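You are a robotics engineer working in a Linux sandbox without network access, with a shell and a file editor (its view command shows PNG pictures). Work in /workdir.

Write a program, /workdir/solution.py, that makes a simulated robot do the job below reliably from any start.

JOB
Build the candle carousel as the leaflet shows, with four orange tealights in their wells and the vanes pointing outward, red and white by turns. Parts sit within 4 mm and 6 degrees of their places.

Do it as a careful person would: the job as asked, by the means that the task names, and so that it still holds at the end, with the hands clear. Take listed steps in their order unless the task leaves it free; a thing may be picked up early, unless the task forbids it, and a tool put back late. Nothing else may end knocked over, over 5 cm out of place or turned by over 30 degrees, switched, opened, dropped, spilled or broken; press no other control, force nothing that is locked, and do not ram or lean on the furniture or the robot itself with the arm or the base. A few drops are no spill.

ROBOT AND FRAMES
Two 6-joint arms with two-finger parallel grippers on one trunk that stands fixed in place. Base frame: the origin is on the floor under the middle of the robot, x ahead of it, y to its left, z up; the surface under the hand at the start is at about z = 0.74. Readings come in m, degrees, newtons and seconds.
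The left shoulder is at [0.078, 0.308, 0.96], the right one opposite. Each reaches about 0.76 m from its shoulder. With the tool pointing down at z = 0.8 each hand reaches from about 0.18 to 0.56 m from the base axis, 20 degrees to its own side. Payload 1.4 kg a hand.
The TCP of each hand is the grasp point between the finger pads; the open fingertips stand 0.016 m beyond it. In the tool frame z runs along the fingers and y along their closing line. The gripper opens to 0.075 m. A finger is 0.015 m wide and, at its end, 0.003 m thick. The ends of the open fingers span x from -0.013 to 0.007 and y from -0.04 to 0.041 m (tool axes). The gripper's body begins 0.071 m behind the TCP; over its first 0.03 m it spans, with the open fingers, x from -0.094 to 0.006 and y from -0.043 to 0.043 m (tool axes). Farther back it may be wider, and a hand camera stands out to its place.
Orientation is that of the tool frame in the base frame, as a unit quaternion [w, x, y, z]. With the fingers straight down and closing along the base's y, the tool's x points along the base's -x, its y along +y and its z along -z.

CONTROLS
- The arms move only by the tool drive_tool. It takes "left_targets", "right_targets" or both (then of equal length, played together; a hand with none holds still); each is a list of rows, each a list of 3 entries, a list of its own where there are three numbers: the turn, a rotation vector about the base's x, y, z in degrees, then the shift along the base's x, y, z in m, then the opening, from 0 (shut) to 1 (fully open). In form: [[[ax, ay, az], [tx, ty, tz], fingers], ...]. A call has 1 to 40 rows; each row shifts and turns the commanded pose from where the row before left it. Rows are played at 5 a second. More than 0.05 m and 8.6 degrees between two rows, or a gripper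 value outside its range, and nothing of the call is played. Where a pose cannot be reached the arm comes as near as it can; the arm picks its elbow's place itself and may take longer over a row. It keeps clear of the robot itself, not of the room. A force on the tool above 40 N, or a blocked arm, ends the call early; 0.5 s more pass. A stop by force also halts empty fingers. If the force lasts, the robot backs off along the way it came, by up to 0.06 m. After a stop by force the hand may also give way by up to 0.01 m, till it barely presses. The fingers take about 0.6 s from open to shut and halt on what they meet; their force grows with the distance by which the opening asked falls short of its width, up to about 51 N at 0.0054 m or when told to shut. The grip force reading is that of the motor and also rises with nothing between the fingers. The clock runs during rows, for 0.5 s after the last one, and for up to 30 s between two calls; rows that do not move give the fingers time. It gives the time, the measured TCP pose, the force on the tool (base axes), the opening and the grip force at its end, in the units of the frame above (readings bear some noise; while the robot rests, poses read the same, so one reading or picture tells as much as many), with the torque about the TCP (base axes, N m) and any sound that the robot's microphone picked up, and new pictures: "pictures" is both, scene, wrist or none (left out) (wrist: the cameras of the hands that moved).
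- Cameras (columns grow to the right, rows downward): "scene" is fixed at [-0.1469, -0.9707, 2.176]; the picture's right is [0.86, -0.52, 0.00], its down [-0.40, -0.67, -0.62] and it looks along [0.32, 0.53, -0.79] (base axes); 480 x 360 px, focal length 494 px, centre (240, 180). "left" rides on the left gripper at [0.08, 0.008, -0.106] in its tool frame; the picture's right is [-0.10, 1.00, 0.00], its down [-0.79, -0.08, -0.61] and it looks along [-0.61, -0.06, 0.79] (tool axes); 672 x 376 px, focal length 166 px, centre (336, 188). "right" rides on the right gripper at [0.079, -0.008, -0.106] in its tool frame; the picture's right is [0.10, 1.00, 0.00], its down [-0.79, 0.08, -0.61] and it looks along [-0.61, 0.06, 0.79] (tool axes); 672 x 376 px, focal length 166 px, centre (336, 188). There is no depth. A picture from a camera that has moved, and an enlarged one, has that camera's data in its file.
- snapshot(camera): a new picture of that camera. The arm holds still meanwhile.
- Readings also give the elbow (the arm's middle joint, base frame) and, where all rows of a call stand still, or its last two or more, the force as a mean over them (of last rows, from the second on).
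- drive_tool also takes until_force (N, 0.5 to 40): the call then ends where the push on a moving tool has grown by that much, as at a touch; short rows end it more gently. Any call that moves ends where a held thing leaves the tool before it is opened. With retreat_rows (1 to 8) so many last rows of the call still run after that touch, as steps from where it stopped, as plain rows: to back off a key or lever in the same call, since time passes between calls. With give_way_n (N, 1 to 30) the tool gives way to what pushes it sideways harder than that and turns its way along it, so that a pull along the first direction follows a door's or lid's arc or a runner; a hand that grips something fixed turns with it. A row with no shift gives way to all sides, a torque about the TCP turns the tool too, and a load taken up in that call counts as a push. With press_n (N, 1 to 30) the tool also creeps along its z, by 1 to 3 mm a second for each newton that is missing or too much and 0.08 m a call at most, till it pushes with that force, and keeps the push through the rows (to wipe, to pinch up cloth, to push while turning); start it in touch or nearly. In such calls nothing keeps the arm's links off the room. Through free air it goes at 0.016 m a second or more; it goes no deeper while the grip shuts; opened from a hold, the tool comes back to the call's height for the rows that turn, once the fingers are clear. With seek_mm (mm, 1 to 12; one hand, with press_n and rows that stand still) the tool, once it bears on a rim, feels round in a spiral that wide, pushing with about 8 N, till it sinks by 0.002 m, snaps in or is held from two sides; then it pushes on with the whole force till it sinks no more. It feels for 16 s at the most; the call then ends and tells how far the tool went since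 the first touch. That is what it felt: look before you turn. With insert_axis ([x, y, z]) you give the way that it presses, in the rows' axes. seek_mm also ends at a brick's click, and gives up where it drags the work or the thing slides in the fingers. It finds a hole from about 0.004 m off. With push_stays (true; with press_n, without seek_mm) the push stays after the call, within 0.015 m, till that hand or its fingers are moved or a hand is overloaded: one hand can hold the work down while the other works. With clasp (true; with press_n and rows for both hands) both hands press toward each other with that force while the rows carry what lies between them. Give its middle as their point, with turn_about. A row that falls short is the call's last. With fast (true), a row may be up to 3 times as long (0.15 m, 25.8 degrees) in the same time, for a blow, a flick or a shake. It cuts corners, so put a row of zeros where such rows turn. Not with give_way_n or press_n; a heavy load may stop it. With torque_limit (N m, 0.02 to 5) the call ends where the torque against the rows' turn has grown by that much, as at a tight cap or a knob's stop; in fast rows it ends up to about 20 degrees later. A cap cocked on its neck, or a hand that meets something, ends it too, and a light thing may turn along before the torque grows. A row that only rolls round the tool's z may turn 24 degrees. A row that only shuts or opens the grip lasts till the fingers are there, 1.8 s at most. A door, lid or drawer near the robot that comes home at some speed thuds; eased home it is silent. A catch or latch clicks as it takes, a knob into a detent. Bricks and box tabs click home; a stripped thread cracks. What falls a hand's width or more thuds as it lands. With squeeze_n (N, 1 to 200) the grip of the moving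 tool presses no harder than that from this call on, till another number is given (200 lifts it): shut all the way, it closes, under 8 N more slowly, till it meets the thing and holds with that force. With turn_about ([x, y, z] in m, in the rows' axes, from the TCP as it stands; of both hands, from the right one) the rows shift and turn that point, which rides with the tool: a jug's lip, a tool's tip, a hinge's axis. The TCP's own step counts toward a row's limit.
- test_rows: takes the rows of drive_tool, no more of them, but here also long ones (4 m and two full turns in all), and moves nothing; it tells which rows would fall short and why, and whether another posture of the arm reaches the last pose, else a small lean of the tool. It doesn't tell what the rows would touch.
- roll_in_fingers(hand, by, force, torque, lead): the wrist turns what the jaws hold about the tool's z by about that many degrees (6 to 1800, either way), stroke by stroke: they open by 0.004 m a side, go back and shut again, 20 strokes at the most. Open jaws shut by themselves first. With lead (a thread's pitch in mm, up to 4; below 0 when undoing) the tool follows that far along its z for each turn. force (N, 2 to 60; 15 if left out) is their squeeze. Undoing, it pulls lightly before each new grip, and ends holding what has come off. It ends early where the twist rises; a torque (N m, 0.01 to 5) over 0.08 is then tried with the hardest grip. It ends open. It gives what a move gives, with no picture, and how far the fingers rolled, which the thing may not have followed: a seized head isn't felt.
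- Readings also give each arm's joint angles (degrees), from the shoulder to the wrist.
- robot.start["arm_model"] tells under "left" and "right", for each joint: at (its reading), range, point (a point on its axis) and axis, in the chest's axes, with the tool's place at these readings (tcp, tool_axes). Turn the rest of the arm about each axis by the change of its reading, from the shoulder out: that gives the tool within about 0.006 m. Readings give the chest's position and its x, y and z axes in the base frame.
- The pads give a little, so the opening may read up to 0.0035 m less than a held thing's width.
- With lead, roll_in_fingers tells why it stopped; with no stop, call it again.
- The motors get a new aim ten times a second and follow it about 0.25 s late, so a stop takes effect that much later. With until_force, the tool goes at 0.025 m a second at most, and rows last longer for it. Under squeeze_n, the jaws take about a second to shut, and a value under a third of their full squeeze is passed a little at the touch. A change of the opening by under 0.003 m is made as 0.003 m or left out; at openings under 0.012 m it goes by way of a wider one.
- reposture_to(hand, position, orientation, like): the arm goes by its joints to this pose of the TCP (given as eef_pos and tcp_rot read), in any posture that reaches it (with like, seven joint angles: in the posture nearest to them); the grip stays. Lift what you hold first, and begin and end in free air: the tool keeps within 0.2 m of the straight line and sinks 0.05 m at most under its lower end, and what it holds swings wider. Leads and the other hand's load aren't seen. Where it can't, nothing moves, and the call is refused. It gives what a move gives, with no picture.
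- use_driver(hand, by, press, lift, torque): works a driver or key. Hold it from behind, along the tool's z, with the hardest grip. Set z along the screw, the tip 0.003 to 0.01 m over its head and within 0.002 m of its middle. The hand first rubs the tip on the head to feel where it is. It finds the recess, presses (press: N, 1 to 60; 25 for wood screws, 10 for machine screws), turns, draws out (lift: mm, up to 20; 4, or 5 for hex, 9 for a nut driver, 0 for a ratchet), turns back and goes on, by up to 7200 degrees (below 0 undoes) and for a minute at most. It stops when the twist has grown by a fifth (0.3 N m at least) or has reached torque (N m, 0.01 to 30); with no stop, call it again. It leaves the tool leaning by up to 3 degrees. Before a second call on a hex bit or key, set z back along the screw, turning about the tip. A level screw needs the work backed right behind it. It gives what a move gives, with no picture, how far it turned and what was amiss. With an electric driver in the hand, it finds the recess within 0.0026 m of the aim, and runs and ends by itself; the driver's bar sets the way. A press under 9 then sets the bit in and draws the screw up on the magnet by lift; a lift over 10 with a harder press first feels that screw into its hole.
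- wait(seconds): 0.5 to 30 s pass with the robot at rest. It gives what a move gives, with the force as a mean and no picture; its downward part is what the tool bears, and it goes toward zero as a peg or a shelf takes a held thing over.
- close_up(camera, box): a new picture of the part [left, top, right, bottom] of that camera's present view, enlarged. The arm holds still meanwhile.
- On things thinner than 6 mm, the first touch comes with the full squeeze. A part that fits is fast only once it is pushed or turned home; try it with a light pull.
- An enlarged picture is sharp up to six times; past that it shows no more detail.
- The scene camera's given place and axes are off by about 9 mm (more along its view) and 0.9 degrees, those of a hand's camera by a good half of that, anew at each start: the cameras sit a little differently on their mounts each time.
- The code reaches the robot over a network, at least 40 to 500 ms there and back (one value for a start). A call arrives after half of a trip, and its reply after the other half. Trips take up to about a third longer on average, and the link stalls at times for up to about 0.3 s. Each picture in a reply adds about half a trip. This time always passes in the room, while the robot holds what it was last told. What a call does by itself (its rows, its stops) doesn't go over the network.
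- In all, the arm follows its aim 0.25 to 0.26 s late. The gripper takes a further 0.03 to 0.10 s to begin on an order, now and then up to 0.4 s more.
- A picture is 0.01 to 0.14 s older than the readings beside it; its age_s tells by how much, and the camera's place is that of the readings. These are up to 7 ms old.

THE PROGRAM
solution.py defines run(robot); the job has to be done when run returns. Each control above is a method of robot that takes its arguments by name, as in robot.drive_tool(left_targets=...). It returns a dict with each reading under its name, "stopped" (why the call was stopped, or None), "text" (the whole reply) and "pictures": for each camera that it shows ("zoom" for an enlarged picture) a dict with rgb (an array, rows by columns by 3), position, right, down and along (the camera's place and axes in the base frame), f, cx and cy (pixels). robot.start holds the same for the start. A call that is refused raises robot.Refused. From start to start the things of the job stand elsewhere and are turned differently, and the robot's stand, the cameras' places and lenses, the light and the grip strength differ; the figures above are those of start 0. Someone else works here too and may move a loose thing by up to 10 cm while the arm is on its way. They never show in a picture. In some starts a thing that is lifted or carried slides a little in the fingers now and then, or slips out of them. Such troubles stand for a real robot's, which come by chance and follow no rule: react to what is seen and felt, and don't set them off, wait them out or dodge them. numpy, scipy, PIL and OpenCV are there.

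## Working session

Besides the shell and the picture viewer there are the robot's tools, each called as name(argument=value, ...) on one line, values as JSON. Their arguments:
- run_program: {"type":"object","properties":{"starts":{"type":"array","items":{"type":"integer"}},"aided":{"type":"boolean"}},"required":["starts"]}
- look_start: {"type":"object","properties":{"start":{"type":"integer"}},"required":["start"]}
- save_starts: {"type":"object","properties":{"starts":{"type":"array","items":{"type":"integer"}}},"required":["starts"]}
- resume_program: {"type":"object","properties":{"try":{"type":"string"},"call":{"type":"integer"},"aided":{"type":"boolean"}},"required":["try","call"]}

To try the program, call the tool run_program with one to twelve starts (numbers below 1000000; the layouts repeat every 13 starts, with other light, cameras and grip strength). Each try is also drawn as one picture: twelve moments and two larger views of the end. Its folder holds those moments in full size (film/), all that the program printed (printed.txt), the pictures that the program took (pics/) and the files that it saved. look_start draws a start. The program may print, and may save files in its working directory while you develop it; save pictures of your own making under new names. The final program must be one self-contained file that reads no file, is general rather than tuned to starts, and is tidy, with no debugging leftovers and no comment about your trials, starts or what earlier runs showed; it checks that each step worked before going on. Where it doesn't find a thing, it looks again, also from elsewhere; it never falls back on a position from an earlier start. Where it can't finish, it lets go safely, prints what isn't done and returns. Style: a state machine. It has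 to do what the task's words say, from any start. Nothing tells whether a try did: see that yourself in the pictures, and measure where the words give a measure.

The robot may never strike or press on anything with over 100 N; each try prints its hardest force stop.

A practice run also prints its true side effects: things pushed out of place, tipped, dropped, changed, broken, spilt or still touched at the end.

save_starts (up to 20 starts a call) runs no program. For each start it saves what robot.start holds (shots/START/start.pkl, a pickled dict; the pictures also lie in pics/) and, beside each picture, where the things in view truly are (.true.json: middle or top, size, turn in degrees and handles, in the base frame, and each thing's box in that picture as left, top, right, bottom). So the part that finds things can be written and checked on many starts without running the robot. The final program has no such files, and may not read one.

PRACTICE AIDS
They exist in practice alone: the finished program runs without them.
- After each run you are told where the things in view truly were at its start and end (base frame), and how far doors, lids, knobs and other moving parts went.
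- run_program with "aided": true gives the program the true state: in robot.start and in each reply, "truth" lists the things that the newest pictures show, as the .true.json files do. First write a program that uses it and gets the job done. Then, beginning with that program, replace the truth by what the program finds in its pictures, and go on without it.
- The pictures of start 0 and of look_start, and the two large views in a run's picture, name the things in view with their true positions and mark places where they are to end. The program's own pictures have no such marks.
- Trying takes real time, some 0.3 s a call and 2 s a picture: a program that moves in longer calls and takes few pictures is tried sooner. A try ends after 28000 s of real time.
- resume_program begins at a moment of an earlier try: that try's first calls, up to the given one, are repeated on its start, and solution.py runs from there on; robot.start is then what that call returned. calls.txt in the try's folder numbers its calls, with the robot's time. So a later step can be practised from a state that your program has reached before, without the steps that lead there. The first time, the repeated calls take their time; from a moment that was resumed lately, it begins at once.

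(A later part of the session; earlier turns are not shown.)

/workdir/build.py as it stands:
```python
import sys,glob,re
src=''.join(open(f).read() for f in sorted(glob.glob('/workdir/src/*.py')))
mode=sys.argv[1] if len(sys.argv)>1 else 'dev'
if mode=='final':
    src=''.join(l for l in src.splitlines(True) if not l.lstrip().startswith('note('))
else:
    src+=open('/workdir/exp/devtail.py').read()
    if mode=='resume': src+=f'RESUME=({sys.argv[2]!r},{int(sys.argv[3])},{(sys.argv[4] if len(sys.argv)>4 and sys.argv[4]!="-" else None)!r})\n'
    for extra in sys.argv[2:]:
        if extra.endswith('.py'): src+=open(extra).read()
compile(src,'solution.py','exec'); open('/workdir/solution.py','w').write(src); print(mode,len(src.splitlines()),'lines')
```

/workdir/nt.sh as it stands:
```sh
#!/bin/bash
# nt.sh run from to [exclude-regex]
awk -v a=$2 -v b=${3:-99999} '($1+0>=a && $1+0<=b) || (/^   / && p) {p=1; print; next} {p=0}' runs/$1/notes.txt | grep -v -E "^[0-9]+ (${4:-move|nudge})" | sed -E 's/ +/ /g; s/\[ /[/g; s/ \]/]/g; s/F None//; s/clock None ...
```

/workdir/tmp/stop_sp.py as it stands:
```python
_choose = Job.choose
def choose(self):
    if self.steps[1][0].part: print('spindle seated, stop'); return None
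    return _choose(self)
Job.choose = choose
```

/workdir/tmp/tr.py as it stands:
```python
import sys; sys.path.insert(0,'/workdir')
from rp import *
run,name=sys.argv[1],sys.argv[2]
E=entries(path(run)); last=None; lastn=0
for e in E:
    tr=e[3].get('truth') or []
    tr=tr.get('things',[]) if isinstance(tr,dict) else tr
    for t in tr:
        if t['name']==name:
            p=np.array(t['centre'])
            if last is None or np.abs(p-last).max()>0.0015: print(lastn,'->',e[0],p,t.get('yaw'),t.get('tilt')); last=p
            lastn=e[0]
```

```bash
cd /workdir && W=170 ./nt.sh 030_start1304 260 320 "move|nudge|steer|surprise" | head -70; ./py build.py resume 029_start1307 299 - tmp/stop_sp.py
```

```text
260 state PICK spindle clock 512.0 real 470 cpu 1
263 measure left spindle ok sup 0.99 shown 1.22 r 0.17 [1.25 -1.89 1.47 0.74 0.03 -0.08]
265 measure left spindle ok sup 0.94 shown 1.22 r 0.15 [0.7 1.84 0.2 0.05 -0.14 0.09]
271 grasp left spindle err(tool) [0.25 0.25 0.16 -0.08 -0.01 -0.14] q [-21.26 47.8 73.95 32.31 88.42 -1.8] G [-3.87 -0.68 80.81] [0.49 0.09 -0.87]
272 width 5.6 6.0
274 measure left spindle board ok sup 0.98 shown 2.93 r 0.18 [-1.46 0.55 -1.57 0.18 0.19 0.06]
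276 measure left spindle ok sup 0.94 shown 0.79 r 0.14 [-2.09 -0.45 -0.48 -0.26 1.52 -0.06]
276 ends -14
276 measure left spindle ok sup 0.98 shown 0.92 r 0.15 [1.72 0.44 -0.42 0.25 -0.94 0.03]
277 state CARRY spindle clock 547.2 real 509 cpu 1
277 carry 0.0 fit
277 state FIT spindle clock 547.2 real 509 cpu 1
279 measure left spindle ok sup 0.99 shown 0.91 r 0.15 [1.84 -1.05 0.01 -0.44 -0.85 0.06]
279 ends -1
280 measure left base ok sup 0.97 shown 3.64 r 0.22 [-0.05 -0.47 0.93 -0.1 -0.04 0.06]
280 measure left spindle ok sup 0.91 shown 0.24 r 0.15 [0.77 -0.46 -0.45 -0.07 -0.03 -0.01]
280 ends -1
282 measure right base ok sup 0.93 shown 3.31 r 0.21 [-0.07 -1.51 -0.13 -0.1 -0.12 -0.08]
282 measure right spindle ok sup 0.93 shown 0.27 r 0.17 [0.22 3.56 0.2 -0.31 -0.69 0.01]
282 ends 0
283 measure left base ok sup 0.94 shown 2.78 r 0.22 [-0.4 0.25 0.27 -0.03 -0.05 0.03]
283 measure left spindle ok sup 0.87 shown 0.16 r 0.15 [0.2 -0.2 -0.19 -0.03 -0. -0.]
283 ends -1
288 measure right base ok sup 0.92 shown 2.99 r 0.21 [-0.08 -0.23 0.12 0.06 -0.08 -0.05]
288 measure right spindle ok sup 0.90 shown 0.40 r 0.18 [-0.89 2.71 -0.29 -0.06 -0.29 0.01]
288 ends 0
289 measure left base ok sup 0.92 shown 2.93 r 0.21 [-1.26 0.78 -0.44 0.08 0.11 0.03]
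289 measure left spindle ok sup 0.95 shown 0.39 r 0.14 [0.36 -0.26 -0.23 -0.07 0.02 -0.07]
289 ends -1
296 measure right base ok sup 0.91 shown 2.91 r 0.21 [-0.13 0.15 0.11 0.08 -0.12 -0.02]
296 measure right spindle ok sup 0.96 shown 0.39 r 0.18 [-0.19 2.11 -0.03 0.01 -0.04 0.01]
296 ends 0
297 measure left base ok sup 0.92 shown 2.88 r 0.21 [-1.06 0.44 0.51 0.05 0.04 0.02]
297 measure left spindle ok sup 0.97 shown 0.40 r 0.14 [0.15 -0.12 -0.15 -0.02 0.01 -0.02]
297 ends -1
300 measure right base ok sup 0.91 shown 2.85 r 0.21 [-0.11 0.03 0.05 0.06 -0.1 -0.01]
300 measure right spindle ok sup 0.95 shown 0.38 r 0.18 [-0.38 1.33 -0.16 0.03 0.03 -0.]
300 ends 0
301 measure left base ok sup 0.93 shown 2.82 r 0.21 [-0.64 0.32 0.81 -0.01 -0.06 0.]
301 measure left spindle ok sup 0.93 shown 0.39 r 0.14 [0.43 -0.27 -0.28 -0.03 0.01 -0.03]
301 ends -1
301 enter left tip [0.63 -0.62 3.42] tilt [-1.1 -2.71 0.] sd [0.16 0.15 0.28 0.15 0.13 1.09] q [23.28 25.53 104.28 20. 89.23 -0.48]  true[472. 122. 845.] d[-1.67 2.88 -0.
305 pushed left tip [0.06 0.51 -19.35] tilt [-0.5 -1.4 0.] sd [0.68 0.39 0.62 0.16 0.17 1.09] q [23.22 28.94 104.34 17.98 89.29 -0.46] F [-3.1, 0.0, 2.3] true[473. 122. 8
307 measure right base ok sup 1.00 shown 4.76 r 0.21 [-0.09 0.21 -0.16 0.02 0.06 -0.01]
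307 measure right spindle ok sup 0.99 shown 0.53 r 0.18 [-0.13 0.56 -0.23 -0.01 -0.04 -0.]
307 ends 0
308 measure left base ok sup 0.99 shown 5.74 r 0.19 [-0.42 0.41 0.32 0.03 0.05 0.05]
308 measure left spindle ok sup 0.97 shown 0.76 r 0.14 [0.07 -0. -0.02 0.05 0.01 0.04]
308 ends 0
308 pushed left tip [-0.27 -0.03 -18.38] tilt [-0.55 -1.45 0.] sd [0.17 0.17 0.31 0.14 0.12 1.05] q [23.27 28.8 104.35 18.06 89.25 -0.45]  true[473. 121. 823.] d[-1.89 3.
310 state CHECK spindle clock 594.4 real 571 cpu 3
311 measure left base ok sup 0.99 shown 5.98 r 0.22 [0.13 -0.24 0.5 -0.03 0.02 0.]
311 measure left spindle ok sup 1.00 shown 1.21 r 0.17 [0.52 -0.21 -1.83 0.74 1.41 0.01]
311 ends 0
312 measure right base ok sup 0.99 shown 4.75 r 0.21 [-0.17 0.25 -0.24 0. 0.05 -0.01]
312 measure right spindle ok sup 0.99 shown 1.15 r 0.18 [0.05 0.06 0.78 -0.59 -1.07 -0.25]
312 ends 0
312 seated spindle [1.04 1.59] [-0. -0.1 1.04 -0.55 -1.49 0.] true[473. 122. 821.] d[-1.69 2.69 1.] yaw -130.0 tilt 1
312 state CHOOSE spindle  real 573 cpu 3
resume 2840 lines
```

resume_program(try="029_start1307", call=299, aided=true)

```text
start 1307: the program ran to its end; ended at 518 s after 52 calls; force stops 0; side effects: none; picture: runs/031_start1307/film.png
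truly, at the start (base frame, m): carousel base middle [0.539, 0.006, 0.753], turned -89.0 degrees; spindle middle [0.617, 0.376, 0.826], turned -94.0 degrees; wooden tree middle [0.597, 0.23, 0.787], turned -94.0 degrees; vane hub middle [0.398, 0.179, 0.76], turned 21.0 degrees; finial middle [0.611, 0.307, 0.786], turned -94.0 degrees; orange tealight middle [0.383, 0.383, 0.754], turned 97.0 degrees; orange tealight middle [0.41, 0.31, 0.756], turned -166.0 degrees; orange tealight middle [0.469, 0.375, 0.756], turned -179.0 degrees; orange tealight middle [0.562, 0.311, 0.756], turned 80.0 degrees; red vane middle [0.356, -0.194, 0.747], turned -121.0 degrees; white vane middle [0.514, -0.187, 0.765], turned -90.0 degrees; red vane middle [0.514, -0.299, 0.765], turned -90.0 degrees; white vane middle [0.434, -0.299, 0.765], turned -90.0 degrees; red vane middle [0.641, -0.141, 0.752], turned 69.0 degrees; white vane middle [0.594, -0.299, 0.765], turned -90.0 degrees; spindle board middle [0.517, 0.305, 0.755], turned -94.0 degrees
truly, at the end (base frame, m): carousel base middle [0.539, 0.006, 0.753], turned -89.0 degrees; spindle middle [0.537, 0.007, 0.821], turned -130.0 degrees; wooden tree middle [0.597, 0.23, 0.787], turned -94.0 degrees; vane hub middle [0.398, 0.179, 0.76], turned 21.0 degrees; finial middle [0.612, 0.307, 0.786], turned -94.0 degrees; orange tealight middle [0.489, -0.044, 0.767], turned -30.0 degrees; orange tealight middle [0.587, 0.057, 0.767], turned 156.0 degrees; orange tealight middle [0.488, 0.056, 0.767], turned 140.0 degrees; orange tealight middle [0.59, -0.044, 0.767], turned 48.0 degrees; red vane middle [0.356, -0.194, 0.747], turned -121.0 degrees; white vane middle [0.514, -0.187, 0.765], turned -90.0 degrees; red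 vane middle [0.514, -0.299, 0.765], turned -90.0 degrees; white vane middle [0.434, -0.299, 0.765], turned -90.0 degrees; red vane middle [0.641, -0.141, 0.752], turned 69.0 degrees; white vane middle [0.594, -0.299, 0.765], turned -90.0 degrees; vane board middle [0.51, -0.245, 0.752], turned -90.0 degrees
spindle seated, stop
```

```bash
cd /workdir && ./py build.py dev && df -h . | tail -1 && du -sh runs
```

```text
dev 2834 lines
/dev/vda        252G  8.3G   73G  11% /
6.8G	runs
```

run_program(starts=[1402,1403,1404,1405,1406,1407,1408,1409,1410,1411,1412,1414], aided=true)

```text
start 1402: the program ran to its end; ended at 1743 s after 1019 calls; force stops 0; side effects: none; picture: runs/032_start1402/film.png
truly, at the start (base frame, m): carousel base middle [0.511, 0.042, 0.753], turned -4.0 degrees; spindle middle [0.638, 0.372, 0.826], turned -87.0 degrees; wooden tree middle [0.644, 0.22, 0.787], turned -67.0 degrees; vane hub middle [0.531, 0.189, 0.764], turned -127.0 degrees; finial middle [0.641, 0.302, 0.786], turned -87.0 degrees; orange tealight middle [0.436, 0.378, 0.756], turned -26.0 degrees; orange tealight middle [0.443, 0.24, 0.756], turned -32.0 degrees; orange tealight middle [0.568, 0.393, 0.756], turned 149.0 degrees; orange tealight middle [0.547, 0.298, 0.756], turned 133.0 degrees; red vane middle [0.391, -0.117, 0.752], turned 77.0 degrees; white vane middle [0.514, -0.187, 0.765], turned -90.0 degrees; red vane middle [0.514, -0.299, 0.765], turned -90.0 degrees; white vane middle [0.413, -0.259, 0.762], turned -67.0 degrees; red vane middle [0.656, -0.173, 0.752], turned -32.0 degrees; white vane middle [0.594, -0.299, 0.765], turned -90.0 degrees; vane board middle [0.51, -0.245, 0.752], turned -90.0 degrees
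truly, at the end (base frame, m): carousel base middle [0.511, 0.042, 0.753], turned -4.0 degrees; spindle middle [0.512, 0.043, 0.821], turned -120.0 degrees; wooden tree middle [0.511, 0.043, 0.804], turned -70.0 degrees; vane hub middle [0.513, 0.043, 0.894], turned -174.0 degrees; finial middle [0.513, 0.042, 0.924], turned -98.0 degrees; orange tealight middle [0.465, 0.096, 0.767], turned -52.0 degrees; orange tealight middle [0.556, -0.011, 0.767], turned -63.0 degrees; orange tealight middle [0.457, -0.003, 0.767], turned 103.0 degrees; orange tealight middle [0.564, 0.088, 0.767], turned 108.0 degrees; red vane middle [0.538, 0.098, 0.91], turned 66.0 degrees; white vane middle [0.477, 0.093, 0.911], turned 126.0 degrees; red vane middle [0.549, -0.007, 0.909], turned -54.0 degrees; white vane middle [0.574, 0.049, 0.909], turned 6.0 degrees; red vane middle [0.452, 0.036, 0.911], turned -174.0 degrees; white vane middle [0.488, -0.013, 0.91], turned -114.0 degrees; vane board middle [0.512, -0.245, 0.752], turned -90.0 degrees
SETBACK 60 the tealight is not where it was
SETBACK 203 the tealight is not where it was
The carousel is built.

start 1403: the program ran to its end; ended at 1348 s after 828 calls; force stops 0; side effects: none; picture: runs/032_start1403/film.png
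truly, at the start (base frame, m): carousel base middle [0.472, -0.098, 0.753], turned 95.0 degrees; spindle middle [0.613, 0.285, 0.826], turned -87.0 degrees; wooden tree middle [0.643, 0.13, 0.787], turned -149.0 degrees; vane hub middle [0.428, 0.102, 0.764], turned -121.0 degrees; finial middle [0.615, 0.215, 0.786], turned -87.0 degrees; orange tealight middle [0.44, 0.259, 0.756], turned -21.0 degrees; orange tealight middle [0.405, 0.188, 0.756], turned 73.0 degrees; orange tealight middle [0.564, 0.291, 0.756], turned -154.0 degrees; orange tealight middle [0.508, 0.204, 0.756], turned 5.0 degrees; red vane middle [0.404, -0.243, 0.756], turned -96.0 degrees; white vane middle [0.514, -0.287, 0.765], turned -90.0 degrees; red vane middle [0.514, -0.399, 0.765], turned -90.0 degrees; white vane middle [0.448, -0.43, 0.754], turned -108.0 degrees; red vane middle [0.64, -0.246, 0.752], turned 76.0 degrees; white vane middle [0.594, -0.399, 0.765], turned -90.0 degrees; vane board middle [0.51, -0.345, 0.752], turned -90.0 degrees
truly, at the end (base frame, m): carousel base middle [0.472, -0.098, 0.753], turned 95.0 degrees; spindle middle [0.472, -0.098, 0.821], turned -125.0 degrees; wooden tree middle [0.472, -0.098, 0.804], turned -179.0 degrees; vane hub middle [0.472, -0.097, 0.894], turned -153.0 degrees; finial middle [0.473, -0.097, 0.924], turned -122.0 degrees; orange tealight middle [0.426, -0.152, 0.767], turned -86.0 degrees; orange tealight middle [0.525, -0.144, 0.767], turned 11.0 degrees; orange tealight middle [0.418, -0.052, 0.767], turned 158.0 degrees; orange tealight middle [0.517, -0.044, 0.767], turned -14.0 degrees; red vane middle [0.418, -0.125, 0.911], turned -153.0 degrees; white vane middle [0.421, -0.064, 0.91], turned 147.0 degrees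; red vane middle [0.524, -0.13, 0.91], turned -33.0 degrees; white vane middle [0.47, -0.158, 0.911], turned -93.0 degrees; red vane middle [0.475, -0.035, 0.909], turned 87.0 degrees; white vane middle [0.527, -0.069, 0.909], turned 27.0 degrees; vane board middle [0.509, -0.345, 0.752], turned -90.0 degrees
The carousel is built.

start 1404: the program ran to its end; ended at 1396 s after 859 calls; force stops 0; side effects: none; picture: runs/032_start1404/film.png
truly, at the start (base frame, m): carousel base middle [0.471, -0.081, 0.753], turned -163.0 degrees; spindle middle [0.581, 0.295, 0.826], turned -88.0 degrees; wooden tree middle [0.393, 0.147, 0.787], turned 177.0 degrees; vane hub middle [0.504, 0.146, 0.764], turned 6.0 degrees; finial middle [0.583, 0.225, 0.786], turned -88.0 degrees; orange tealight middle [0.347, 0.252, 0.753], turned 85.0 degrees; orange tealight middle [0.413, 0.207, 0.756], turned 8.0 degrees; orange tealight middle [0.472, 0.322, 0.756], turned -46.0 degrees; orange tealight middle [0.535, 0.232, 0.756], turned -134.0 degrees; red vane middle [0.364, -0.262, 0.756], turned 18.0 degrees; white vane middle [0.467, -0.268, 0.765], turned -92.0 degrees; red vane middle [0.464, -0.38, 0.765], turned -92.0 degrees; white vane middle [0.309, -0.376, 0.751], turned 139.0 degrees; red vane middle [0.556, -0.3, 0.752], turned 175.0 degrees; white vane middle [0.544, -0.383, 0.765], turned -92.0 degrees; vane board middle [0.461, -0.326, 0.752], turned -92.0 degrees
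truly, at the end (base frame, m): carousel base middle [0.471, -0.081, 0.753], turned -163.0 degrees; spindle middle [0.47, -0.081, 0.821], turned -139.0 degrees; wooden tree middle [0.471, -0.081, 0.804], turned 138.0 degrees; vane hub middle [0.469, -0.081, 0.894], turned -145.0 degrees; finial middle [0.469, -0.082, 0.924], turned -121.0 degrees; orange tealight middle [0.503, -0.018, 0.767], turned 145.0 degrees; orange tealight middle [0.438, -0.143, 0.767], turned -31.0 degrees; orange tealight middle [0.408, -0.048, 0.767], turned -96.0 degrees; orange tealight middle [0.533, -0.113, 0.767], turned -164.0 degrees; red vane middle [0.524, -0.108, 0.911], turned -25.0 degrees; white vane middle [0.52, -0.046, 0.912], turned 35.0 degrees; red vane middle [0.419, -0.116, 0.908], turned -145.0 degrees; white vane middle [0.413, -0.055, 0.909], turned 155.0 degrees; red vane middle [0.464, -0.02, 0.911], turned 95.0 degrees; white vane middle [0.474, -0.142, 0.909], turned -85.0 degrees; vane board middle [0.462, -0.326, 0.752], turned -92.0 degrees
SETBACK 710 no grip is found for the red vane
The carousel is built.

start 1405: the program ran to its end; ended at 1318 s after 884 calls; force stops 0; side effects: none; picture: runs/032_start1405/film.png
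truly, at the start (base frame, m): carousel base middle [0.466, -0.062, 0.753], turned -63.0 degrees; spindle middle [0.555, 0.294, 0.826], turned -89.0 degrees; wooden tree middle [0.344, 0.145, 0.787], turned 173.0 degrees; vane hub middle [0.463, 0.114, 0.764], turned 57.0 degrees; finial middle [0.554, 0.225, 0.786], turned -89.0 degrees; orange tealight middle [0.313, 0.308, 0.752], turned 77.0 degrees; orange tealight middle [0.421, 0.266, 0.756], turned -72.0 degrees; orange tealight middle [0.486, 0.297, 0.756], turned 112.0 degrees; orange tealight middle [0.495, 0.202, 0.756], turned 75.0 degrees; red vane middle [0.312, -0.291, 0.751], turned 170.0 degrees; white vane middle [0.458, -0.282, 0.765], turned -89.0 degrees; red vane middle [0.46, -0.394, 0.765], turned -89.0 degrees; white vane middle [0.365, -0.436, 0.752], turned -117.0 degrees; red vane middle [0.542, -0.293, 0.756], turned 32.0 degrees; white vane middle [0.548, -0.402, 0.756], turned -37.0 degrees; vane board middle [0.455, -0.34, 0.752], turned -89.0 degrees
truly, at the end (base frame, m): carousel base middle [0.466, -0.062, 0.753], turned -63.0 degrees; spindle middle [0.467, -0.062, 0.821], turned -110.0 degrees; wooden tree middle [0.466, -0.062, 0.804], turned 120.0 degrees; vane hub middle [0.467, -0.062, 0.894], turned 26.0 degrees; finial middle [0.468, -0.062, 0.924], turned -121.0 degrees; orange tealight middle [0.488, 0.005, 0.767], turned -42.0 degrees; orange tealight middle [0.533, -0.084, 0.767], turned -113.0 degrees; orange tealight middle [0.444, -0.129, 0.767], turned 55.0 degrees; orange tealight middle [0.398, -0.04, 0.767], turned 33.0 degrees; red vane middle [0.472, 0.0, 0.91], turned 86.0 degrees; white vane middle [0.416, -0.028, 0.911], turned 146.0 degrees;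 red vane middle [0.413, -0.089, 0.911], turned -154.0 degrees; white vane middle [0.464, -0.123, 0.91], turned -94.0 degrees; red vane middle [0.519, -0.095, 0.909], turned -34.0 degrees; white vane middle [0.523, -0.035, 0.909], turned 26.0 degrees; vane board middle [0.455, -0.34, 0.752], turned -89.0 degrees
SETBACK 780 the white vane does not go in
The carousel is built.

start 1406: the program ran to its end; ended at 1603 s after 1040 calls; force stops 0; side effects: none; picture: runs/032_start1406/film.png
truly, at the start (base frame, m): carousel base middle [0.464, 0.003, 0.753], turned 104.0 degrees; spindle middle [0.554, 0.387, 0.826], turned -89.0 degrees; wooden tree middle [0.38, 0.208, 0.787], turned -10.0 degrees; vane hub middle [0.606, 0.223, 0.761], turned -103.0 degrees; finial middle [0.554, 0.317, 0.786], turned -89.0 degrees; orange tealight middle [0.341, 0.359, 0.756], turned 18.0 degrees; orange tealight middle [0.335, 0.285, 0.756], turned -49.0 degrees; orange tealight middle [0.478, 0.383, 0.756], turned 145.0 degrees; orange tealight middle [0.426, 0.322, 0.756], turned -86.0 degrees; red vane middle [0.34, -0.179, 0.755], turned 135.0 degrees; white vane middle [0.446, -0.18, 0.765], turned -89.0 degrees; red vane middle [0.454, -0.328, 0.753], turned -114.0 degrees; white vane middle [0.356, -0.27, 0.76], turned -14.0 degrees; red vane middle [0.602, -0.169, 0.747], turned -98.0 degrees; white vane middle [0.528, -0.291, 0.765], turned -89.0 degrees; vane board middle [0.443, -0.238, 0.752], turned -89.0 degrees
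truly, at the end (base frame, m): carousel base middle [0.464, 0.003, 0.753], turned 104.0 degrees; spindle middle [0.463, 0.004, 0.821], turned -148.0 degrees; wooden tree middle [0.463, 0.003, 0.804], turned -37.0 degrees; vane hub middle [0.462, 0.004, 0.894], turned 76.0 degrees; finial middle [0.462, 0.004, 0.924], turned -129.0 degrees; orange tealight middle [0.426, -0.056, 0.767], turned -43.0 degrees; orange tealight middle [0.523, -0.033, 0.767], turned -135.0 degrees; orange tealight middle [0.403, 0.041, 0.767], turned 99.0 degrees; orange tealight middle [0.5, 0.064, 0.767], turned -110.0 degrees; red vane middle [0.417, 0.046, 0.909], turned 136.0 degrees; white vane middle [0.476, 0.063, 0.91], turned 76.0 degrees; red vane middle [0.447, -0.056, 0.91], turned -104.0 degrees; white vane middle [0.506, -0.039, 0.911], turned -44.0 degrees; red vane middle [0.521, 0.021, 0.911], turned 16.0 degrees; white vane middle [0.403, -0.013, 0.909], turned -164.0 degrees; vane board middle [0.444, -0.238, 0.752], turned -89.0 degrees
SETBACK 142 the tealight is not where it was
SETBACK 218 the right arm finds no place to look from
The carousel is built.

start 1407: the program ran to its end; ended at 2239 s after 1090 calls; force stops 0; side effects: none; picture: runs/032_start1407/film.png
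truly, at the start (base frame, m): carousel base middle [0.541, 0.082, 0.753], turned -92.0 degrees; spindle middle [0.607, 0.465, 0.826], turned -94.0 degrees; wooden tree middle [0.51, 0.297, 0.787], turned 170.0 degrees; vane hub middle [0.391, 0.317, 0.764], turned 51.0 degrees; finial middle [0.601, 0.396, 0.786], turned -94.0 degrees; orange tealight middle [0.437, 0.522, 0.753], turned -52.0 degrees; orange tealight middle [0.366, 0.454, 0.753], turned -93.0 degrees; orange tealight middle [0.498, 0.469, 0.756], turned -12.0 degrees; orange tealight middle [0.549, 0.405, 0.756], turned 50.0 degrees; red vane middle [0.378, -0.052, 0.756], turned -22.0 degrees; white vane middle [0.506, -0.086, 0.756], turned -8.0 degrees; red vane middle [0.509, -0.194, 0.765], turned -89.0 degrees; white vane middle [0.429, -0.195, 0.765], turned -89.0 degrees; red vane middle [0.587, -0.081, 0.765], turned -89.0 degrees; white vane middle [0.589, -0.193, 0.765], turned -89.0 degrees; spindle board middle [0.507, 0.394, 0.755], turned -94.0 degrees
truly, at the end (base frame, m): carousel base middle [0.541, 0.082, 0.753], turned -92.0 degrees; spindle middle [0.541, 0.082, 0.821], turned -122.0 degrees; wooden tree middle [0.541, 0.082, 0.804], turned 145.0 degrees; vane hub middle [0.543, 0.083, 0.894], turned 164.0 degrees; finial middle [0.545, 0.084, 0.924], turned -131.0 degrees; orange tealight middle [0.588, 0.029, 0.767], turned -128.0 degrees; orange tealight middle [0.492, 0.134, 0.767], turned -160.0 degrees; orange tealight middle [0.592, 0.13, 0.767], turned -56.0 degrees; orange tealight middle [0.488, 0.034, 0.767], turned 4.0 degrees; red vane middle [0.588, 0.125, 0.906], turned 44.0 degrees; white vane middle [0.602, 0.066, 0.907], turned -16.0 degrees; red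 vane middle [0.558, 0.023, 0.911], turned -76.0 degrees; white vane middle [0.529, 0.143, 0.909], turned 104.0 degrees; red vane middle [0.485, 0.1, 0.913], turned 164.0 degrees; white vane middle [0.499, 0.041, 0.914], turned -136.0 degrees; spindle board middle [0.507, 0.393, 0.755], turned -94.0 degrees
SETBACK 153 the tealight does not go in
SETBACK 786 the red vane sticks in its rack
SETBACK 826 the fingers missed the white vane
The carousel is built.

start 1408: the program ran to its end; ended at 1989 s after 1080 calls; force stops 0; side effects: none; picture: runs/032_start1408/film.png
truly, at the start (base frame, m): carousel base middle [0.475, 0.121, 0.753], turned 96.0 degrees; spindle middle [0.555, 0.483, 0.826], turned -90.0 degrees; wooden tree middle [0.335, 0.206, 0.758], turned -11.0 degrees; vane hub middle [0.606, 0.328, 0.761], turned -158.0 degrees; finial middle [0.554, 0.413, 0.786], turned -90.0 degrees; orange tealight middle [0.37, 0.508, 0.756], turned 99.0 degrees; orange tealight middle [0.321, 0.426, 0.754], turned -23.0 degrees; orange tealight middle [0.487, 0.482, 0.756], turned -13.0 degrees; orange tealight middle [0.41, 0.401, 0.756], turned -120.0 degrees; red vane middle [0.365, 0.002, 0.753], turned -8.0 degrees; white vane middle [0.464, -0.087, 0.765], turned -90.0 degrees; red vane middle [0.464, -0.199, 0.765], turned -90.0 degrees; white vane middle [0.38, -0.237, 0.752], turned -85.0 degrees; red vane middle [0.612, -0.084, 0.749], turned -109.0 degrees; white vane middle [0.544, -0.199, 0.765], turned -90.0 degrees; spindle board middle [0.46, 0.405, 0.755], turned -90.0 degrees
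truly, at the end (base frame, m): carousel base middle [0.475, 0.121, 0.753], turned 96.0 degrees; spindle middle [0.475, 0.121, 0.821], turned -133.0 degrees; wooden tree middle [0.475, 0.121, 0.804], turned 34.0 degrees; vane hub middle [0.475, 0.122, 0.894], turned -106.0 degrees; finial middle [0.477, 0.122, 0.924], turned -125.0 degrees; orange tealight middle [0.518, 0.176, 0.767], turned 57.0 degrees; orange tealight middle [0.529, 0.077, 0.767], turned -170.0 degrees; orange tealight middle [0.419, 0.165, 0.767], turned -57.0 degrees; orange tealight middle [0.43, 0.066, 0.767], turned -173.0 degrees; red vane middle [0.417, 0.106, 0.912], turned -166.0 degrees; white vane middle [0.459, 0.063, 0.911], turned -106.0 degrees; red vane middle [0.492, 0.181, 0.909], turned 74.0 degrees; white vane middle [0.535, 0.137, 0.908], turned 14.0 degrees; red vane middle [0.519, 0.078, 0.909], turned -46.0 degrees; white vane middle [0.433, 0.166, 0.911], turned 134.0 degrees; spindle board middle [0.46, 0.406, 0.755], turned -90.0 degrees
SETBACK 173 the tealight does not go in
SETBACK 553 the white vane sticks in its rack
SETBACK 555 no free way for the right arm
SETBACK 887 the red vane offers no grip where it lies
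SETBACK 903 the red vane offers no grip where it lies
SETBACK 930 no grip is found for the red vane
The carousel is built.

start 1409: the program ran to its end; ended at 1918 s after 1189 calls; force stops 0; side effects: none; picture: runs/032_start1409/film.png
truly, at the start (base frame, m): carousel base middle [0.479, 0.01, 0.753], turned -95.0 degrees; spindle middle [0.57, 0.41, 0.826], turned -81.0 degrees; wooden tree middle [0.601, 0.19, 0.778], turned 134.0 degrees; vane hub middle [0.498, 0.203, 0.763], turned 48.0 degrees; finial middle [0.579, 0.341, 0.786], turned -81.0 degrees; orange tealight middle [0.381, 0.403, 0.756], turned -117.0 degrees; orange tealight middle [0.346, 0.31, 0.753], turned -29.0 degrees; orange tealight middle [0.453, 0.377, 0.756], turned -45.0 degrees; orange tealight middle [0.471, 0.305, 0.756], turned 94.0 degrees; red vane middle [0.319, -0.152, 0.756], turned 174.0 degrees; white vane middle [0.464, -0.187, 0.765], turned -90.0 degrees; red vane middle [0.464, -0.299, 0.765], turned -90.0 degrees; white vane middle [0.323, -0.312, 0.752], turned -147.0 degrees; red vane middle [0.544, -0.187, 0.765], turned -90.0 degrees; white vane middle [0.544, -0.299, 0.765], turned -90.0 degrees; spindle board middle [0.488, 0.318, 0.755], turned -81.0 degrees
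truly, at the end (base frame, m): carousel base middle [0.479, 0.01, 0.753], turned -95.0 degrees; spindle middle [0.48, 0.01, 0.821], turned -110.0 degrees; wooden tree middle [0.48, 0.01, 0.804], turned 93.0 degrees; vane hub middle [0.481, 0.01, 0.894], turned 176.0 degrees; finial middle [0.483, 0.009, 0.924], turned -120.0 degrees; orange tealight middle [0.533, 0.057, 0.767], turned -159.0 degrees; orange tealight middle [0.525, -0.043, 0.767], turned 18.0 degrees; orange tealight middle [0.425, -0.035, 0.767], turned -103.0 degrees; orange tealight middle [0.433, 0.064, 0.767], turned 67.0 degrees; red vane middle [0.448, -0.042, 0.91], turned -124.0 degrees; white vane middle [0.516, 0.06, 0.91], turned 56.0 degrees; red vane middle [0.455, 0.064, 0.913], turned 116.0 degrees; white vane middle [0.509, -0.046, 0.906], turned -64.0 degrees; red vane middle [0.543, 0.005, 0.906], turned -4.0 degrees; white vane middle [0.421, 0.013, 0.913], turned 176.0 degrees; spindle board middle [0.488, 0.319, 0.755], turned -82.0 degrees
SETBACK 133 the tealight does not go in
SETBACK 293 the tealight cannot be lined up with its place
SETBACK 950 the white vane cannot be lined up with its place
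SETBACK 1000 the white vane does not go in
SETBACK 1012 the white vane had to be laid down
The carousel is built.

start 1410: the program ran to its end; ended at 1360 s after 921 calls; force stops 0; side effects: none; picture: runs/032_start1410/film.png
truly, at the start (base frame, m): carousel base middle [0.369, 0.014, 0.753], turned 104.0 degrees; spindle middle [0.509, 0.385, 0.826], turned -92.0 degrees; wooden tree middle [0.468, 0.224, 0.787], turned 156.0 degrees; vane hub middle [0.308, 0.225, 0.764], turned -26.0 degrees; finial middle [0.505, 0.316, 0.786], turned -92.0 degrees; orange tealight middle [0.401, 0.427, 0.755], turned -55.0 degrees; orange tealight middle [0.358, 0.342, 0.756], turned 86.0 degrees; orange tealight middle [0.468, 0.415, 0.756], turned 8.0 degrees; orange tealight middle [0.444, 0.342, 0.756], turned 122.0 degrees; red vane middle [0.322, -0.123, 0.753], turned -158.0 degrees; white vane middle [0.414, -0.187, 0.765], turned -90.0 degrees; red vane middle [0.414, -0.299, 0.765], turned -90.0 degrees; white vane middle [0.288, -0.313, 0.752], turned -164.0 degrees; red vane middle [0.539, -0.176, 0.757], turned 121.0 degrees; white vane middle [0.494, -0.299, 0.765], turned -90.0 degrees; vane board middle [0.41, -0.245, 0.752], turned -90.0 degrees
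truly, at the end (base frame, m): carousel base middle [0.369, 0.014, 0.753], turned 104.0 degrees; spindle middle [0.369, 0.013, 0.821], turned -146.0 degrees; wooden tree middle [0.369, 0.013, 0.804], turned 116.0 degrees; vane hub middle [0.37, 0.013, 0.894], turned -12.0 degrees; finial middle [0.37, 0.013, 0.924], turned -141.0 degrees; orange tealight middle [0.331, -0.046, 0.767], turned -177.0 degrees; orange tealight middle [0.428, -0.023, 0.767], turned 43.0 degrees; orange tealight middle [0.308, 0.051, 0.767], turned -113.0 degrees; orange tealight middle [0.405, 0.074, 0.767], turned 74.0 degrees; red vane middle [0.329, -0.033, 0.91], turned -132.0 degrees; white vane middle [0.388, -0.046, 0.91], turned -72.0 degrees; red vane middle [0.351, 0.071, 0.91], turned 108.0 degrees; white vane middle [0.31, 0.026, 0.911], turned 168.0 degrees; red vane middle [0.43, 0.0, 0.909], turned -12.0 degrees; white vane middle [0.411, 0.058, 0.91], turned 48.0 degrees; spindle board middle [0.411, 0.311, 0.755], turned -92.0 degrees
SETBACK 85 the right arm finds no place to look from
SETBACK 226 the right arm finds no place to look from
SETBACK 231 the right arm finds no place to look from
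SETBACK 789 the white vane does not go in
The carousel is built.

start 1411: the program ran to its end; ended at 1455 s after 821 calls; force stops 0; side effects: none; picture: runs/032_start1411/film.png
truly, at the start (base frame, m): carousel base middle [0.539, 0.006, 0.753], turned -89.0 degrees; spindle middle [0.617, 0.376, 0.826], turned -94.0 degrees; wooden tree middle [0.597, 0.23, 0.787], turned -94.0 degrees; vane hub middle [0.398, 0.179, 0.76], turned 21.0 degrees; finial middle [0.611, 0.307, 0.786], turned -94.0 degrees; orange tealight middle [0.383, 0.383, 0.754], turned 97.0 degrees; orange tealight middle [0.41, 0.31, 0.756], turned -166.0 degrees; orange tealight middle [0.469, 0.375, 0.756], turned -179.0 degrees; orange tealight middle [0.562, 0.311, 0.756], turned 80.0 degrees; red vane middle [0.356, -0.194, 0.747], turned -121.0 degrees; white vane middle [0.514, -0.187, 0.765], turned -90.0 degrees; red vane middle [0.514, -0.299, 0.765], turned -90.0 degrees; white vane middle [0.434, -0.299, 0.765], turned -90.0 degrees; red vane middle [0.641, -0.141, 0.752], turned 69.0 degrees; white vane middle [0.594, -0.299, 0.765], turned -90.0 degrees; vane board middle [0.51, -0.245, 0.752], turned -90.0 degrees
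truly, at the end (base frame, m): carousel base middle [0.539, 0.006, 0.753], turned -89.0 degrees; spindle middle [0.538, 0.006, 0.821], turned -131.0 degrees; wooden tree middle [0.539, 0.006, 0.804], turned -118.0 degrees; vane hub middle [0.63, 0.106, 0.773], turned -51.0 degrees; finial middle [0.611, 0.307, 0.786], turned -94.0 degrees; orange tealight middle [0.587, 0.057, 0.767], turned -27.0 degrees; orange tealight middle [0.487, 0.056, 0.767], turned 167.0 degrees; orange tealight middle [0.489, -0.044, 0.767], turned 128.0 degrees; orange tealight middle [0.589, -0.044, 0.767], turned 50.0 degrees; red vane middle [0.57, 0.111, 0.793], turned -176.0 degrees; white vane middle [0.594, 0.157, 0.765], turned 133.0 degrees; red vane middle [0.719, 0.159, 0.773], turned -67.0 degrees; white vane middle [0.692, 0.117, 0.781], turned 1.0 degrees; red vane middle [0.656, 0.162, 0.761], turned 62.0 degrees; white vane middle [0.595, -0.299, 0.765], turned -90.0 degrees; vane board middle [0.51, -0.245, 0.752], turned -90.0 degrees
SETBACK 199 the tealight does not go in
SETBACK 741 the hub is not made out
SETBACK 745 the hub is not made out
SETBACK 752 the hub is not made out
SETBACK 758 the hub is not made out
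SETBACK 762 the hub is not made out
SETBACK 769 the hub is not made out
SETBACK 775 the hub is not made out
SETBACK 779 the hub is not made out
SETBACK 786 the hub is not made out
SETBACK 792 the hub is not made out
SETBACK 796 the hub is not made out
SETBACK 803 the hub is not made out
SETBACK 809 the hub is not made out
SETBACK 813 the hub is not made out
SETBACK 820 the hub is not made out
Not in place: red vane, white vane, finial (the hub is not made out).

start 1412: the program ran to its end; ended at 1771 s after 1009 calls; force stops 1, the hardest at 40 N; side effects: none; picture: runs/032_start1412/film.png
truly, at the start (base frame, m): carousel base middle [0.454, 0.103, 0.753], turned -68.0 degrees; spindle middle [0.555, 0.433, 0.826], turned -90.0 degrees; wooden tree middle [0.641, 0.27, 0.773], turned -177.0 degrees; vane hub middle [0.456, 0.289, 0.764], turned -90.0 degrees; finial middle [0.554, 0.363, 0.786], turned -90.0 degrees; orange tealight middle [0.321, 0.447, 0.754], turned -44.0 degrees; orange tealight middle [0.378, 0.298, 0.756], turned 74.0 degrees; orange tealight middle [0.447, 0.437, 0.756], turned -136.0 degrees; orange tealight middle [0.485, 0.358, 0.756], turned 24.0 degrees; red vane middle [0.341, -0.098, 0.752], turned -77.0 degrees; white vane middle [0.457, -0.122, 0.765], turned -87.0 degrees; red vane middle [0.462, -0.234, 0.765], turned -87.0 degrees; white vane middle [0.383, -0.238, 0.765], turned -87.0 degrees; red vane middle [0.626, -0.119, 0.749], turned -83.0 degrees; white vane middle [0.542, -0.23, 0.765], turned -87.0 degrees; vane board middle [0.456, -0.18, 0.752], turned -87.0 degrees
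truly, at the end (base frame, m): carousel base middle [0.454, 0.103, 0.753], turned -68.0 degrees; spindle middle [0.455, 0.104, 0.821], turned -127.0 degrees; wooden tree middle [0.455, 0.103, 0.804], turned 141.0 degrees; vane hub middle [0.456, 0.104, 0.894], turned -29.0 degrees; finial middle [0.457, 0.103, 0.924], turned -124.0 degrees; orange tealight middle [0.519, 0.076, 0.767], turned 164.0 degrees; orange tealight middle [0.426, 0.039, 0.767], turned 33.0 degrees; orange tealight middle [0.482, 0.167, 0.767], turned -170.0 degrees; orange tealight middle [0.389, 0.132, 0.767], turned -17.0 degrees; red vane middle [0.509, 0.135, 0.909], turned 31.0 degrees; white vane middle [0.404, 0.072, 0.911], turned -149.0 degrees; red vane middle [0.458, 0.042, 0.91], turned -89.0 degrees; white vane middle [0.51, 0.074, 0.909], turned -29.0 degrees; red vane middle [0.403, 0.133, 0.911], turned 151.0 degrees; white vane middle [0.456, 0.165, 0.91], turned 91.0 degrees; spindle board middle [0.46, 0.355, 0.755], turned -90.0 degrees
SETBACK 197 the tealight is not where it was
SETBACK 488 the right arm was stopped: stopped in row 1 (right hand): the force on the tool passed its limit at 40 N (the readings are from after the stop); the commanded pose is now the measured one
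SETBACK 925 the white vane does not go in
The carousel is built.

start 1414: the program ran to its end; ended at 1738 s after 920 calls; force stops 0; side effects: none; picture: runs/032_start1414/film.png
truly, at the start (base frame, m): carousel base middle [0.433, 0.073, 0.753], turned 34.0 degrees; spindle middle [0.537, 0.411, 0.826], turned -88.0 degrees; wooden tree middle [0.232, 0.202, 0.758], turned 55.0 degrees; vane hub middle [0.399, 0.255, 0.764], turned 15.0 degrees; finial middle [0.538, 0.342, 0.786], turned -88.0 degrees; orange tealight middle [0.299, 0.37, 0.753], turned -5.0 degrees; orange tealight middle [0.364, 0.349, 0.756], turned 139.0 degrees; orange tealight middle [0.431, 0.42, 0.756], turned 114.0 degrees; orange tealight middle [0.475, 0.349, 0.756], turned -163.0 degrees; red vane middle [0.254, -0.128, 0.746], turned -148.0 degrees; white vane middle [0.411, -0.168, 0.765], turned -92.0 degrees; red vane middle [0.407, -0.28, 0.765], turned -92.0 degrees; white vane middle [0.295, -0.33, 0.75], turned -15.0 degrees; red vane middle [0.545, -0.119, 0.747], turned 102.0 degrees; white vane middle [0.487, -0.283, 0.765], turned -92.0 degrees; vane board middle [0.405, -0.225, 0.752], turned -92.0 degrees
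truly, at the end (base frame, m): carousel base middle [0.433, 0.073, 0.753], turned 34.0 degrees; spindle middle [0.433, 0.073, 0.821], turned -127.0 degrees; wooden tree middle [0.432, 0.073, 0.804], turned -81.0 degrees; vane hub middle [0.434, 0.073, 0.894], turned 1.0 degrees; finial middle [0.435, 0.072, 0.924], turned -125.0 degrees; orange tealight middle [0.502, 0.06, 0.767], turned -146.0 degrees; orange tealight middle [0.419, 0.004, 0.767], turned 91.0 degrees; orange tealight middle [0.445, 0.143, 0.767], turned 67.0 degrees; orange tealight middle [0.362, 0.087, 0.767], turned 153.0 degrees; red vane middle [0.466, 0.02, 0.907], turned -59.0 degrees; white vane middle [0.405, 0.018, 0.909], turned -119.0 degrees; red vane middle [0.373, 0.071, 0.912], turned -179.0 degrees; white vane middle [0.495, 0.073, 0.908], turned 1.0 degrees; red vane middle [0.464, 0.126, 0.911], turned 61.0 degrees; white vane middle [0.402, 0.125, 0.913], turned 121.0 degrees; vane board middle [0.405, -0.225, 0.752], turned -92.0 degrees
The carousel is built.
```

```bash
cd /workdir && ./py tmp/tr.py 032_start1411 "vane hub" | tail -8; W=170 ./nt.sh 032_start1411 715 742 "steer|surprise|nudge" | head -60
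```

```text
586 -> 587 [0.539 0.006 0.894] -1.0 3
666 -> 667 [0.535 0.008 0.894] -31.0 4
667 -> 668 [0.537 0.009 0.894] -49.0 4
668 -> 669 [0.538 0.007 0.894] -50.0 3
714 -> 715 [0.54  0.008 0.894] -50.0 3
725 -> 726 [0.54  0.01  0.894] -51.0 5
732 -> 733 [ 0.529 -0.01   0.911] -52.0 1
737 -> 738 [0.63  0.106 0.773] -51.0 31
715 pushed right tip [1.21 0.12 -13.84] tilt [0.23 -0.06 0.] sd [0.34 0.28 0.57 0.15 0.2 0.18] q [28.19 46.38 59.46 38.99 63.47 -33.48] F [-12.3, -5.6, -0.6] true[560. 66
717 measure left hub ok sup 0.91 shown 0.39 r 0.21 [2.97 0.06 -0.92 -0.46 0.72 1.09]
717 measure left red vane ok sup 0.81 shown 0.98 r 0.19 [0.15 0.33 0.31 -0.08 -0.2 0.1]
718 measure right hub ok sup 0.96 shown 0.48 r 0.12 [0.24 1.07 -0.25 -0.35 0.13 -0.59]
718 measure right red vane ok sup 0.79 shown 0.26 r 0.18 [-0.05 -0.06 0.02 0.03 -0.09 -0.01]
718 pushed right tip [0.18 -1.2 -11.02] tilt [0.96 -1.07 0.06] sd [0.17 0.24 0.16 0.23 0.26 0.31] q [28.13 46.21 59.27 39.13 63.45 -33.56]  true[560. 66. 911.] d[-4.47 -8
718 enter right tip [0.18 -1.2 -11.02] tilt [0.96 -1.07 0.06] sd [0.17 0.24 0.16 0.23 0.26 0.31] q [28.13 46.21 59.27 39.13 63.45 -33.56]  true[560. 66. 911.] d[-4.47 -8.
721 pushed right tip [1.11 -0.49 -13.17] tilt [0.19 -0.79 0.05] sd [0.44 0.45 0.46 0.24 0.28 0.32] q [28.63 46.44 59.12 38.8 65.34 -31.77] F [-8.7, -4.5, 0.7] true[562. 6
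723 measure left hub ok sup 0.91 shown 0.34 r 0.21 [1.31 0.66 -0.84 -0.43 0.84 0.44]
723 measure left red vane ok sup 0.94 shown 0.95 r 0.19 [0.21 0.68 -0.21 -0.06 -0.12 0.15]
724 measure right hub ok sup 0.95 shown 0.46 r 0.12 [0.46 1.77 0.03 -0.41 -0.21 -1.01]
724 measure right red vane ok sup 0.82 shown 0.26 r 0.18 [0. 0.02 0.01 0.02 -0.05 -0.02]
724 pushed right tip [0.17 -0.95 -11.1] tilt [1.17 -1.52 0.09] sd [0.18 0.2 0.16 0.23 0.26 0.33] q [28.62 46.29 59.06 38.81 65.07 -31.78]  true[562. 67. 910.] d[-4.43 -7.
724 enter right tip [0.17 -0.95 -11.1] tilt [1.17 -1.52 0.09] sd [0.18 0.2 0.16 0.23 0.26 0.33] q [28.62 46.29 59.06 38.81 65.07 -31.78]  true[562. 67. 910.] d[-4.43 -7.9
728 pushed right tip [-0.64 0.34 -13.36] tilt [0.53 -0.83 0.05] sd [0.46 0.45 0.49 0.24 0.28 0.34] q [29.17 46.54 58.83 38.78 66.75 -29.78] F [-3.2, -1.3, 1.2] true[563. 
730 measure left hub ok sup 1.00 shown 0.28 r 0.21 [-0.08 0.41 -1.04 -0.31 -0.01 0.42]
730 measure left red vane ok sup 0.93 shown 0.87 r 0.19 [0.17 0.25 0. -0.1 -0.1 0.13]
731 measure right hub ok sup 0.93 shown 0.51 r 0.12 [0.61 1.57 -0.25 -0.45 -0.18 -0.73]
731 measure right red vane ok sup 0.92 shown 0.25 r 0.18 [-0.01 0.06 0.07 0.04 -0.06 -0.02]
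731 pushed right tip [0.2 -0.75 -11.27] tilt [1.24 -0.84 0.05] sd [0.18 0.2 0.16 0.23 0.26 0.34] q [29.13 46.39 58.78 38.8 66.65 -29.76]  true[563. 68. 909.] d[-4.5 -7.8 
733 move right [-1.6 -5.44 3.4 2.68 -0.96 -1.44] [-0.08 0.48 0.22 0.51 -0.02 0.06]
733 state CHECK red vane clock 1247.9 real 1526 cpu 82
734 measure left hub NO sup 0.13 shown 0.44 r 0.21 [-0.11 0.09 0.08 -0.03 -0.05 0.]
734 track hub 0.24 0.23 [0.16 0.86 0.11 4.32 5.54 -2.52]
734 measure left red vane NO sup 0.31 shown 1.03 r 0.19 [-0.06 -0.14 -1. -0.72 -3.26 -1.47]
734 track red vane 0.45 0.46 [3.54 -0.21 2.78 2.37 3.08 -0.53]
735 measure right hub NO sup 0.17 shown 0.69 r 0.16 [1.56 -0.42 1.21 -0.02 -0.31 -0.07]
735 track hub 0.37 0.3 [-6.6 1.47 1.9 -0.73 5.51 7.21]
735 measure right red vane NO sup 0.50 shown 0.84 r 0.21 [-2.54 1.7 0.23 0.27 0.88 1.36]
735 track red vane 0.59 0.5 [-2.76 2.29 0.77 9.49 -1.67 1.23]
735 seated red vane [5.71 11.03] [-3.22 1.55 3.21 10.52 -3.25 -0.63] true[552. 47. 927.] d[2.4 14.35 -11.74] yaw 68.0 tilt 3
736 move left [4.82 10.21 -29.48 -1.1 -18.09 -94.77] [0.06 0.65 -0.96 0.49 -0.12 0.64]
737 measure left hub NO sup 0.27 shown 0.82 r 0.24 [0.14 0.55 -0.26 -0.02 0.06 0.07]
737 track hub 0.4 0.39 [-1.6 -1.2 0.06 3.4 1.31 -3.41]
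737 measure left red vane NO sup 0.18 shown 1.10 r 0.18 [-0.51 0.76 -1.06 0.09 0.14 0.13]
737 track red vane 0.4 0.44 [-5.33 -1.16 -4.68 -5.95 -9.23 8.21]
738 move right [13.85 -13.14 32.76 -45.86 16.33 -60.18] [-0.07 0.17 -0.31 -0.48 -0.39 0.05]
739 measure right hub NO sup 0.20 shown 0.95 r 0.16 [-0.11 0.11 -0.62 -0.06 0.03 0.14]
739 track hub 0.25 0.24 [2.87 -4.25 4.41 -0.44 -2.3 6.13]
739 measure right red vane NO sup 0.22 shown 1.20 r 0.17 [0.67 0.1 0.67 0.05 -0.13 -0.07]
739 track red vane 0.25 0.26 [0.97 1.13 -0.64 -1.74 0.76 1.79]
740 move right [-8.86 -2.04 -11.35 25.68 -3.01 13.06] [0. 0.07 0.16 -0.22 -0.07 -0.]
741 rotor 56 0.1 5
741 measure right hub NO sup 0.28 shown 1.03 r 0.20 [3.57 2.07 0.52 -2.18 0.44 1.25]
741 track hub 0.33 0.35 [3.01 -1.47 -3.79 -2.66 0.93 -1.14]
741 setback the hub is not made out
741 state RECOVER red vane  real 1568 cpu 88
```

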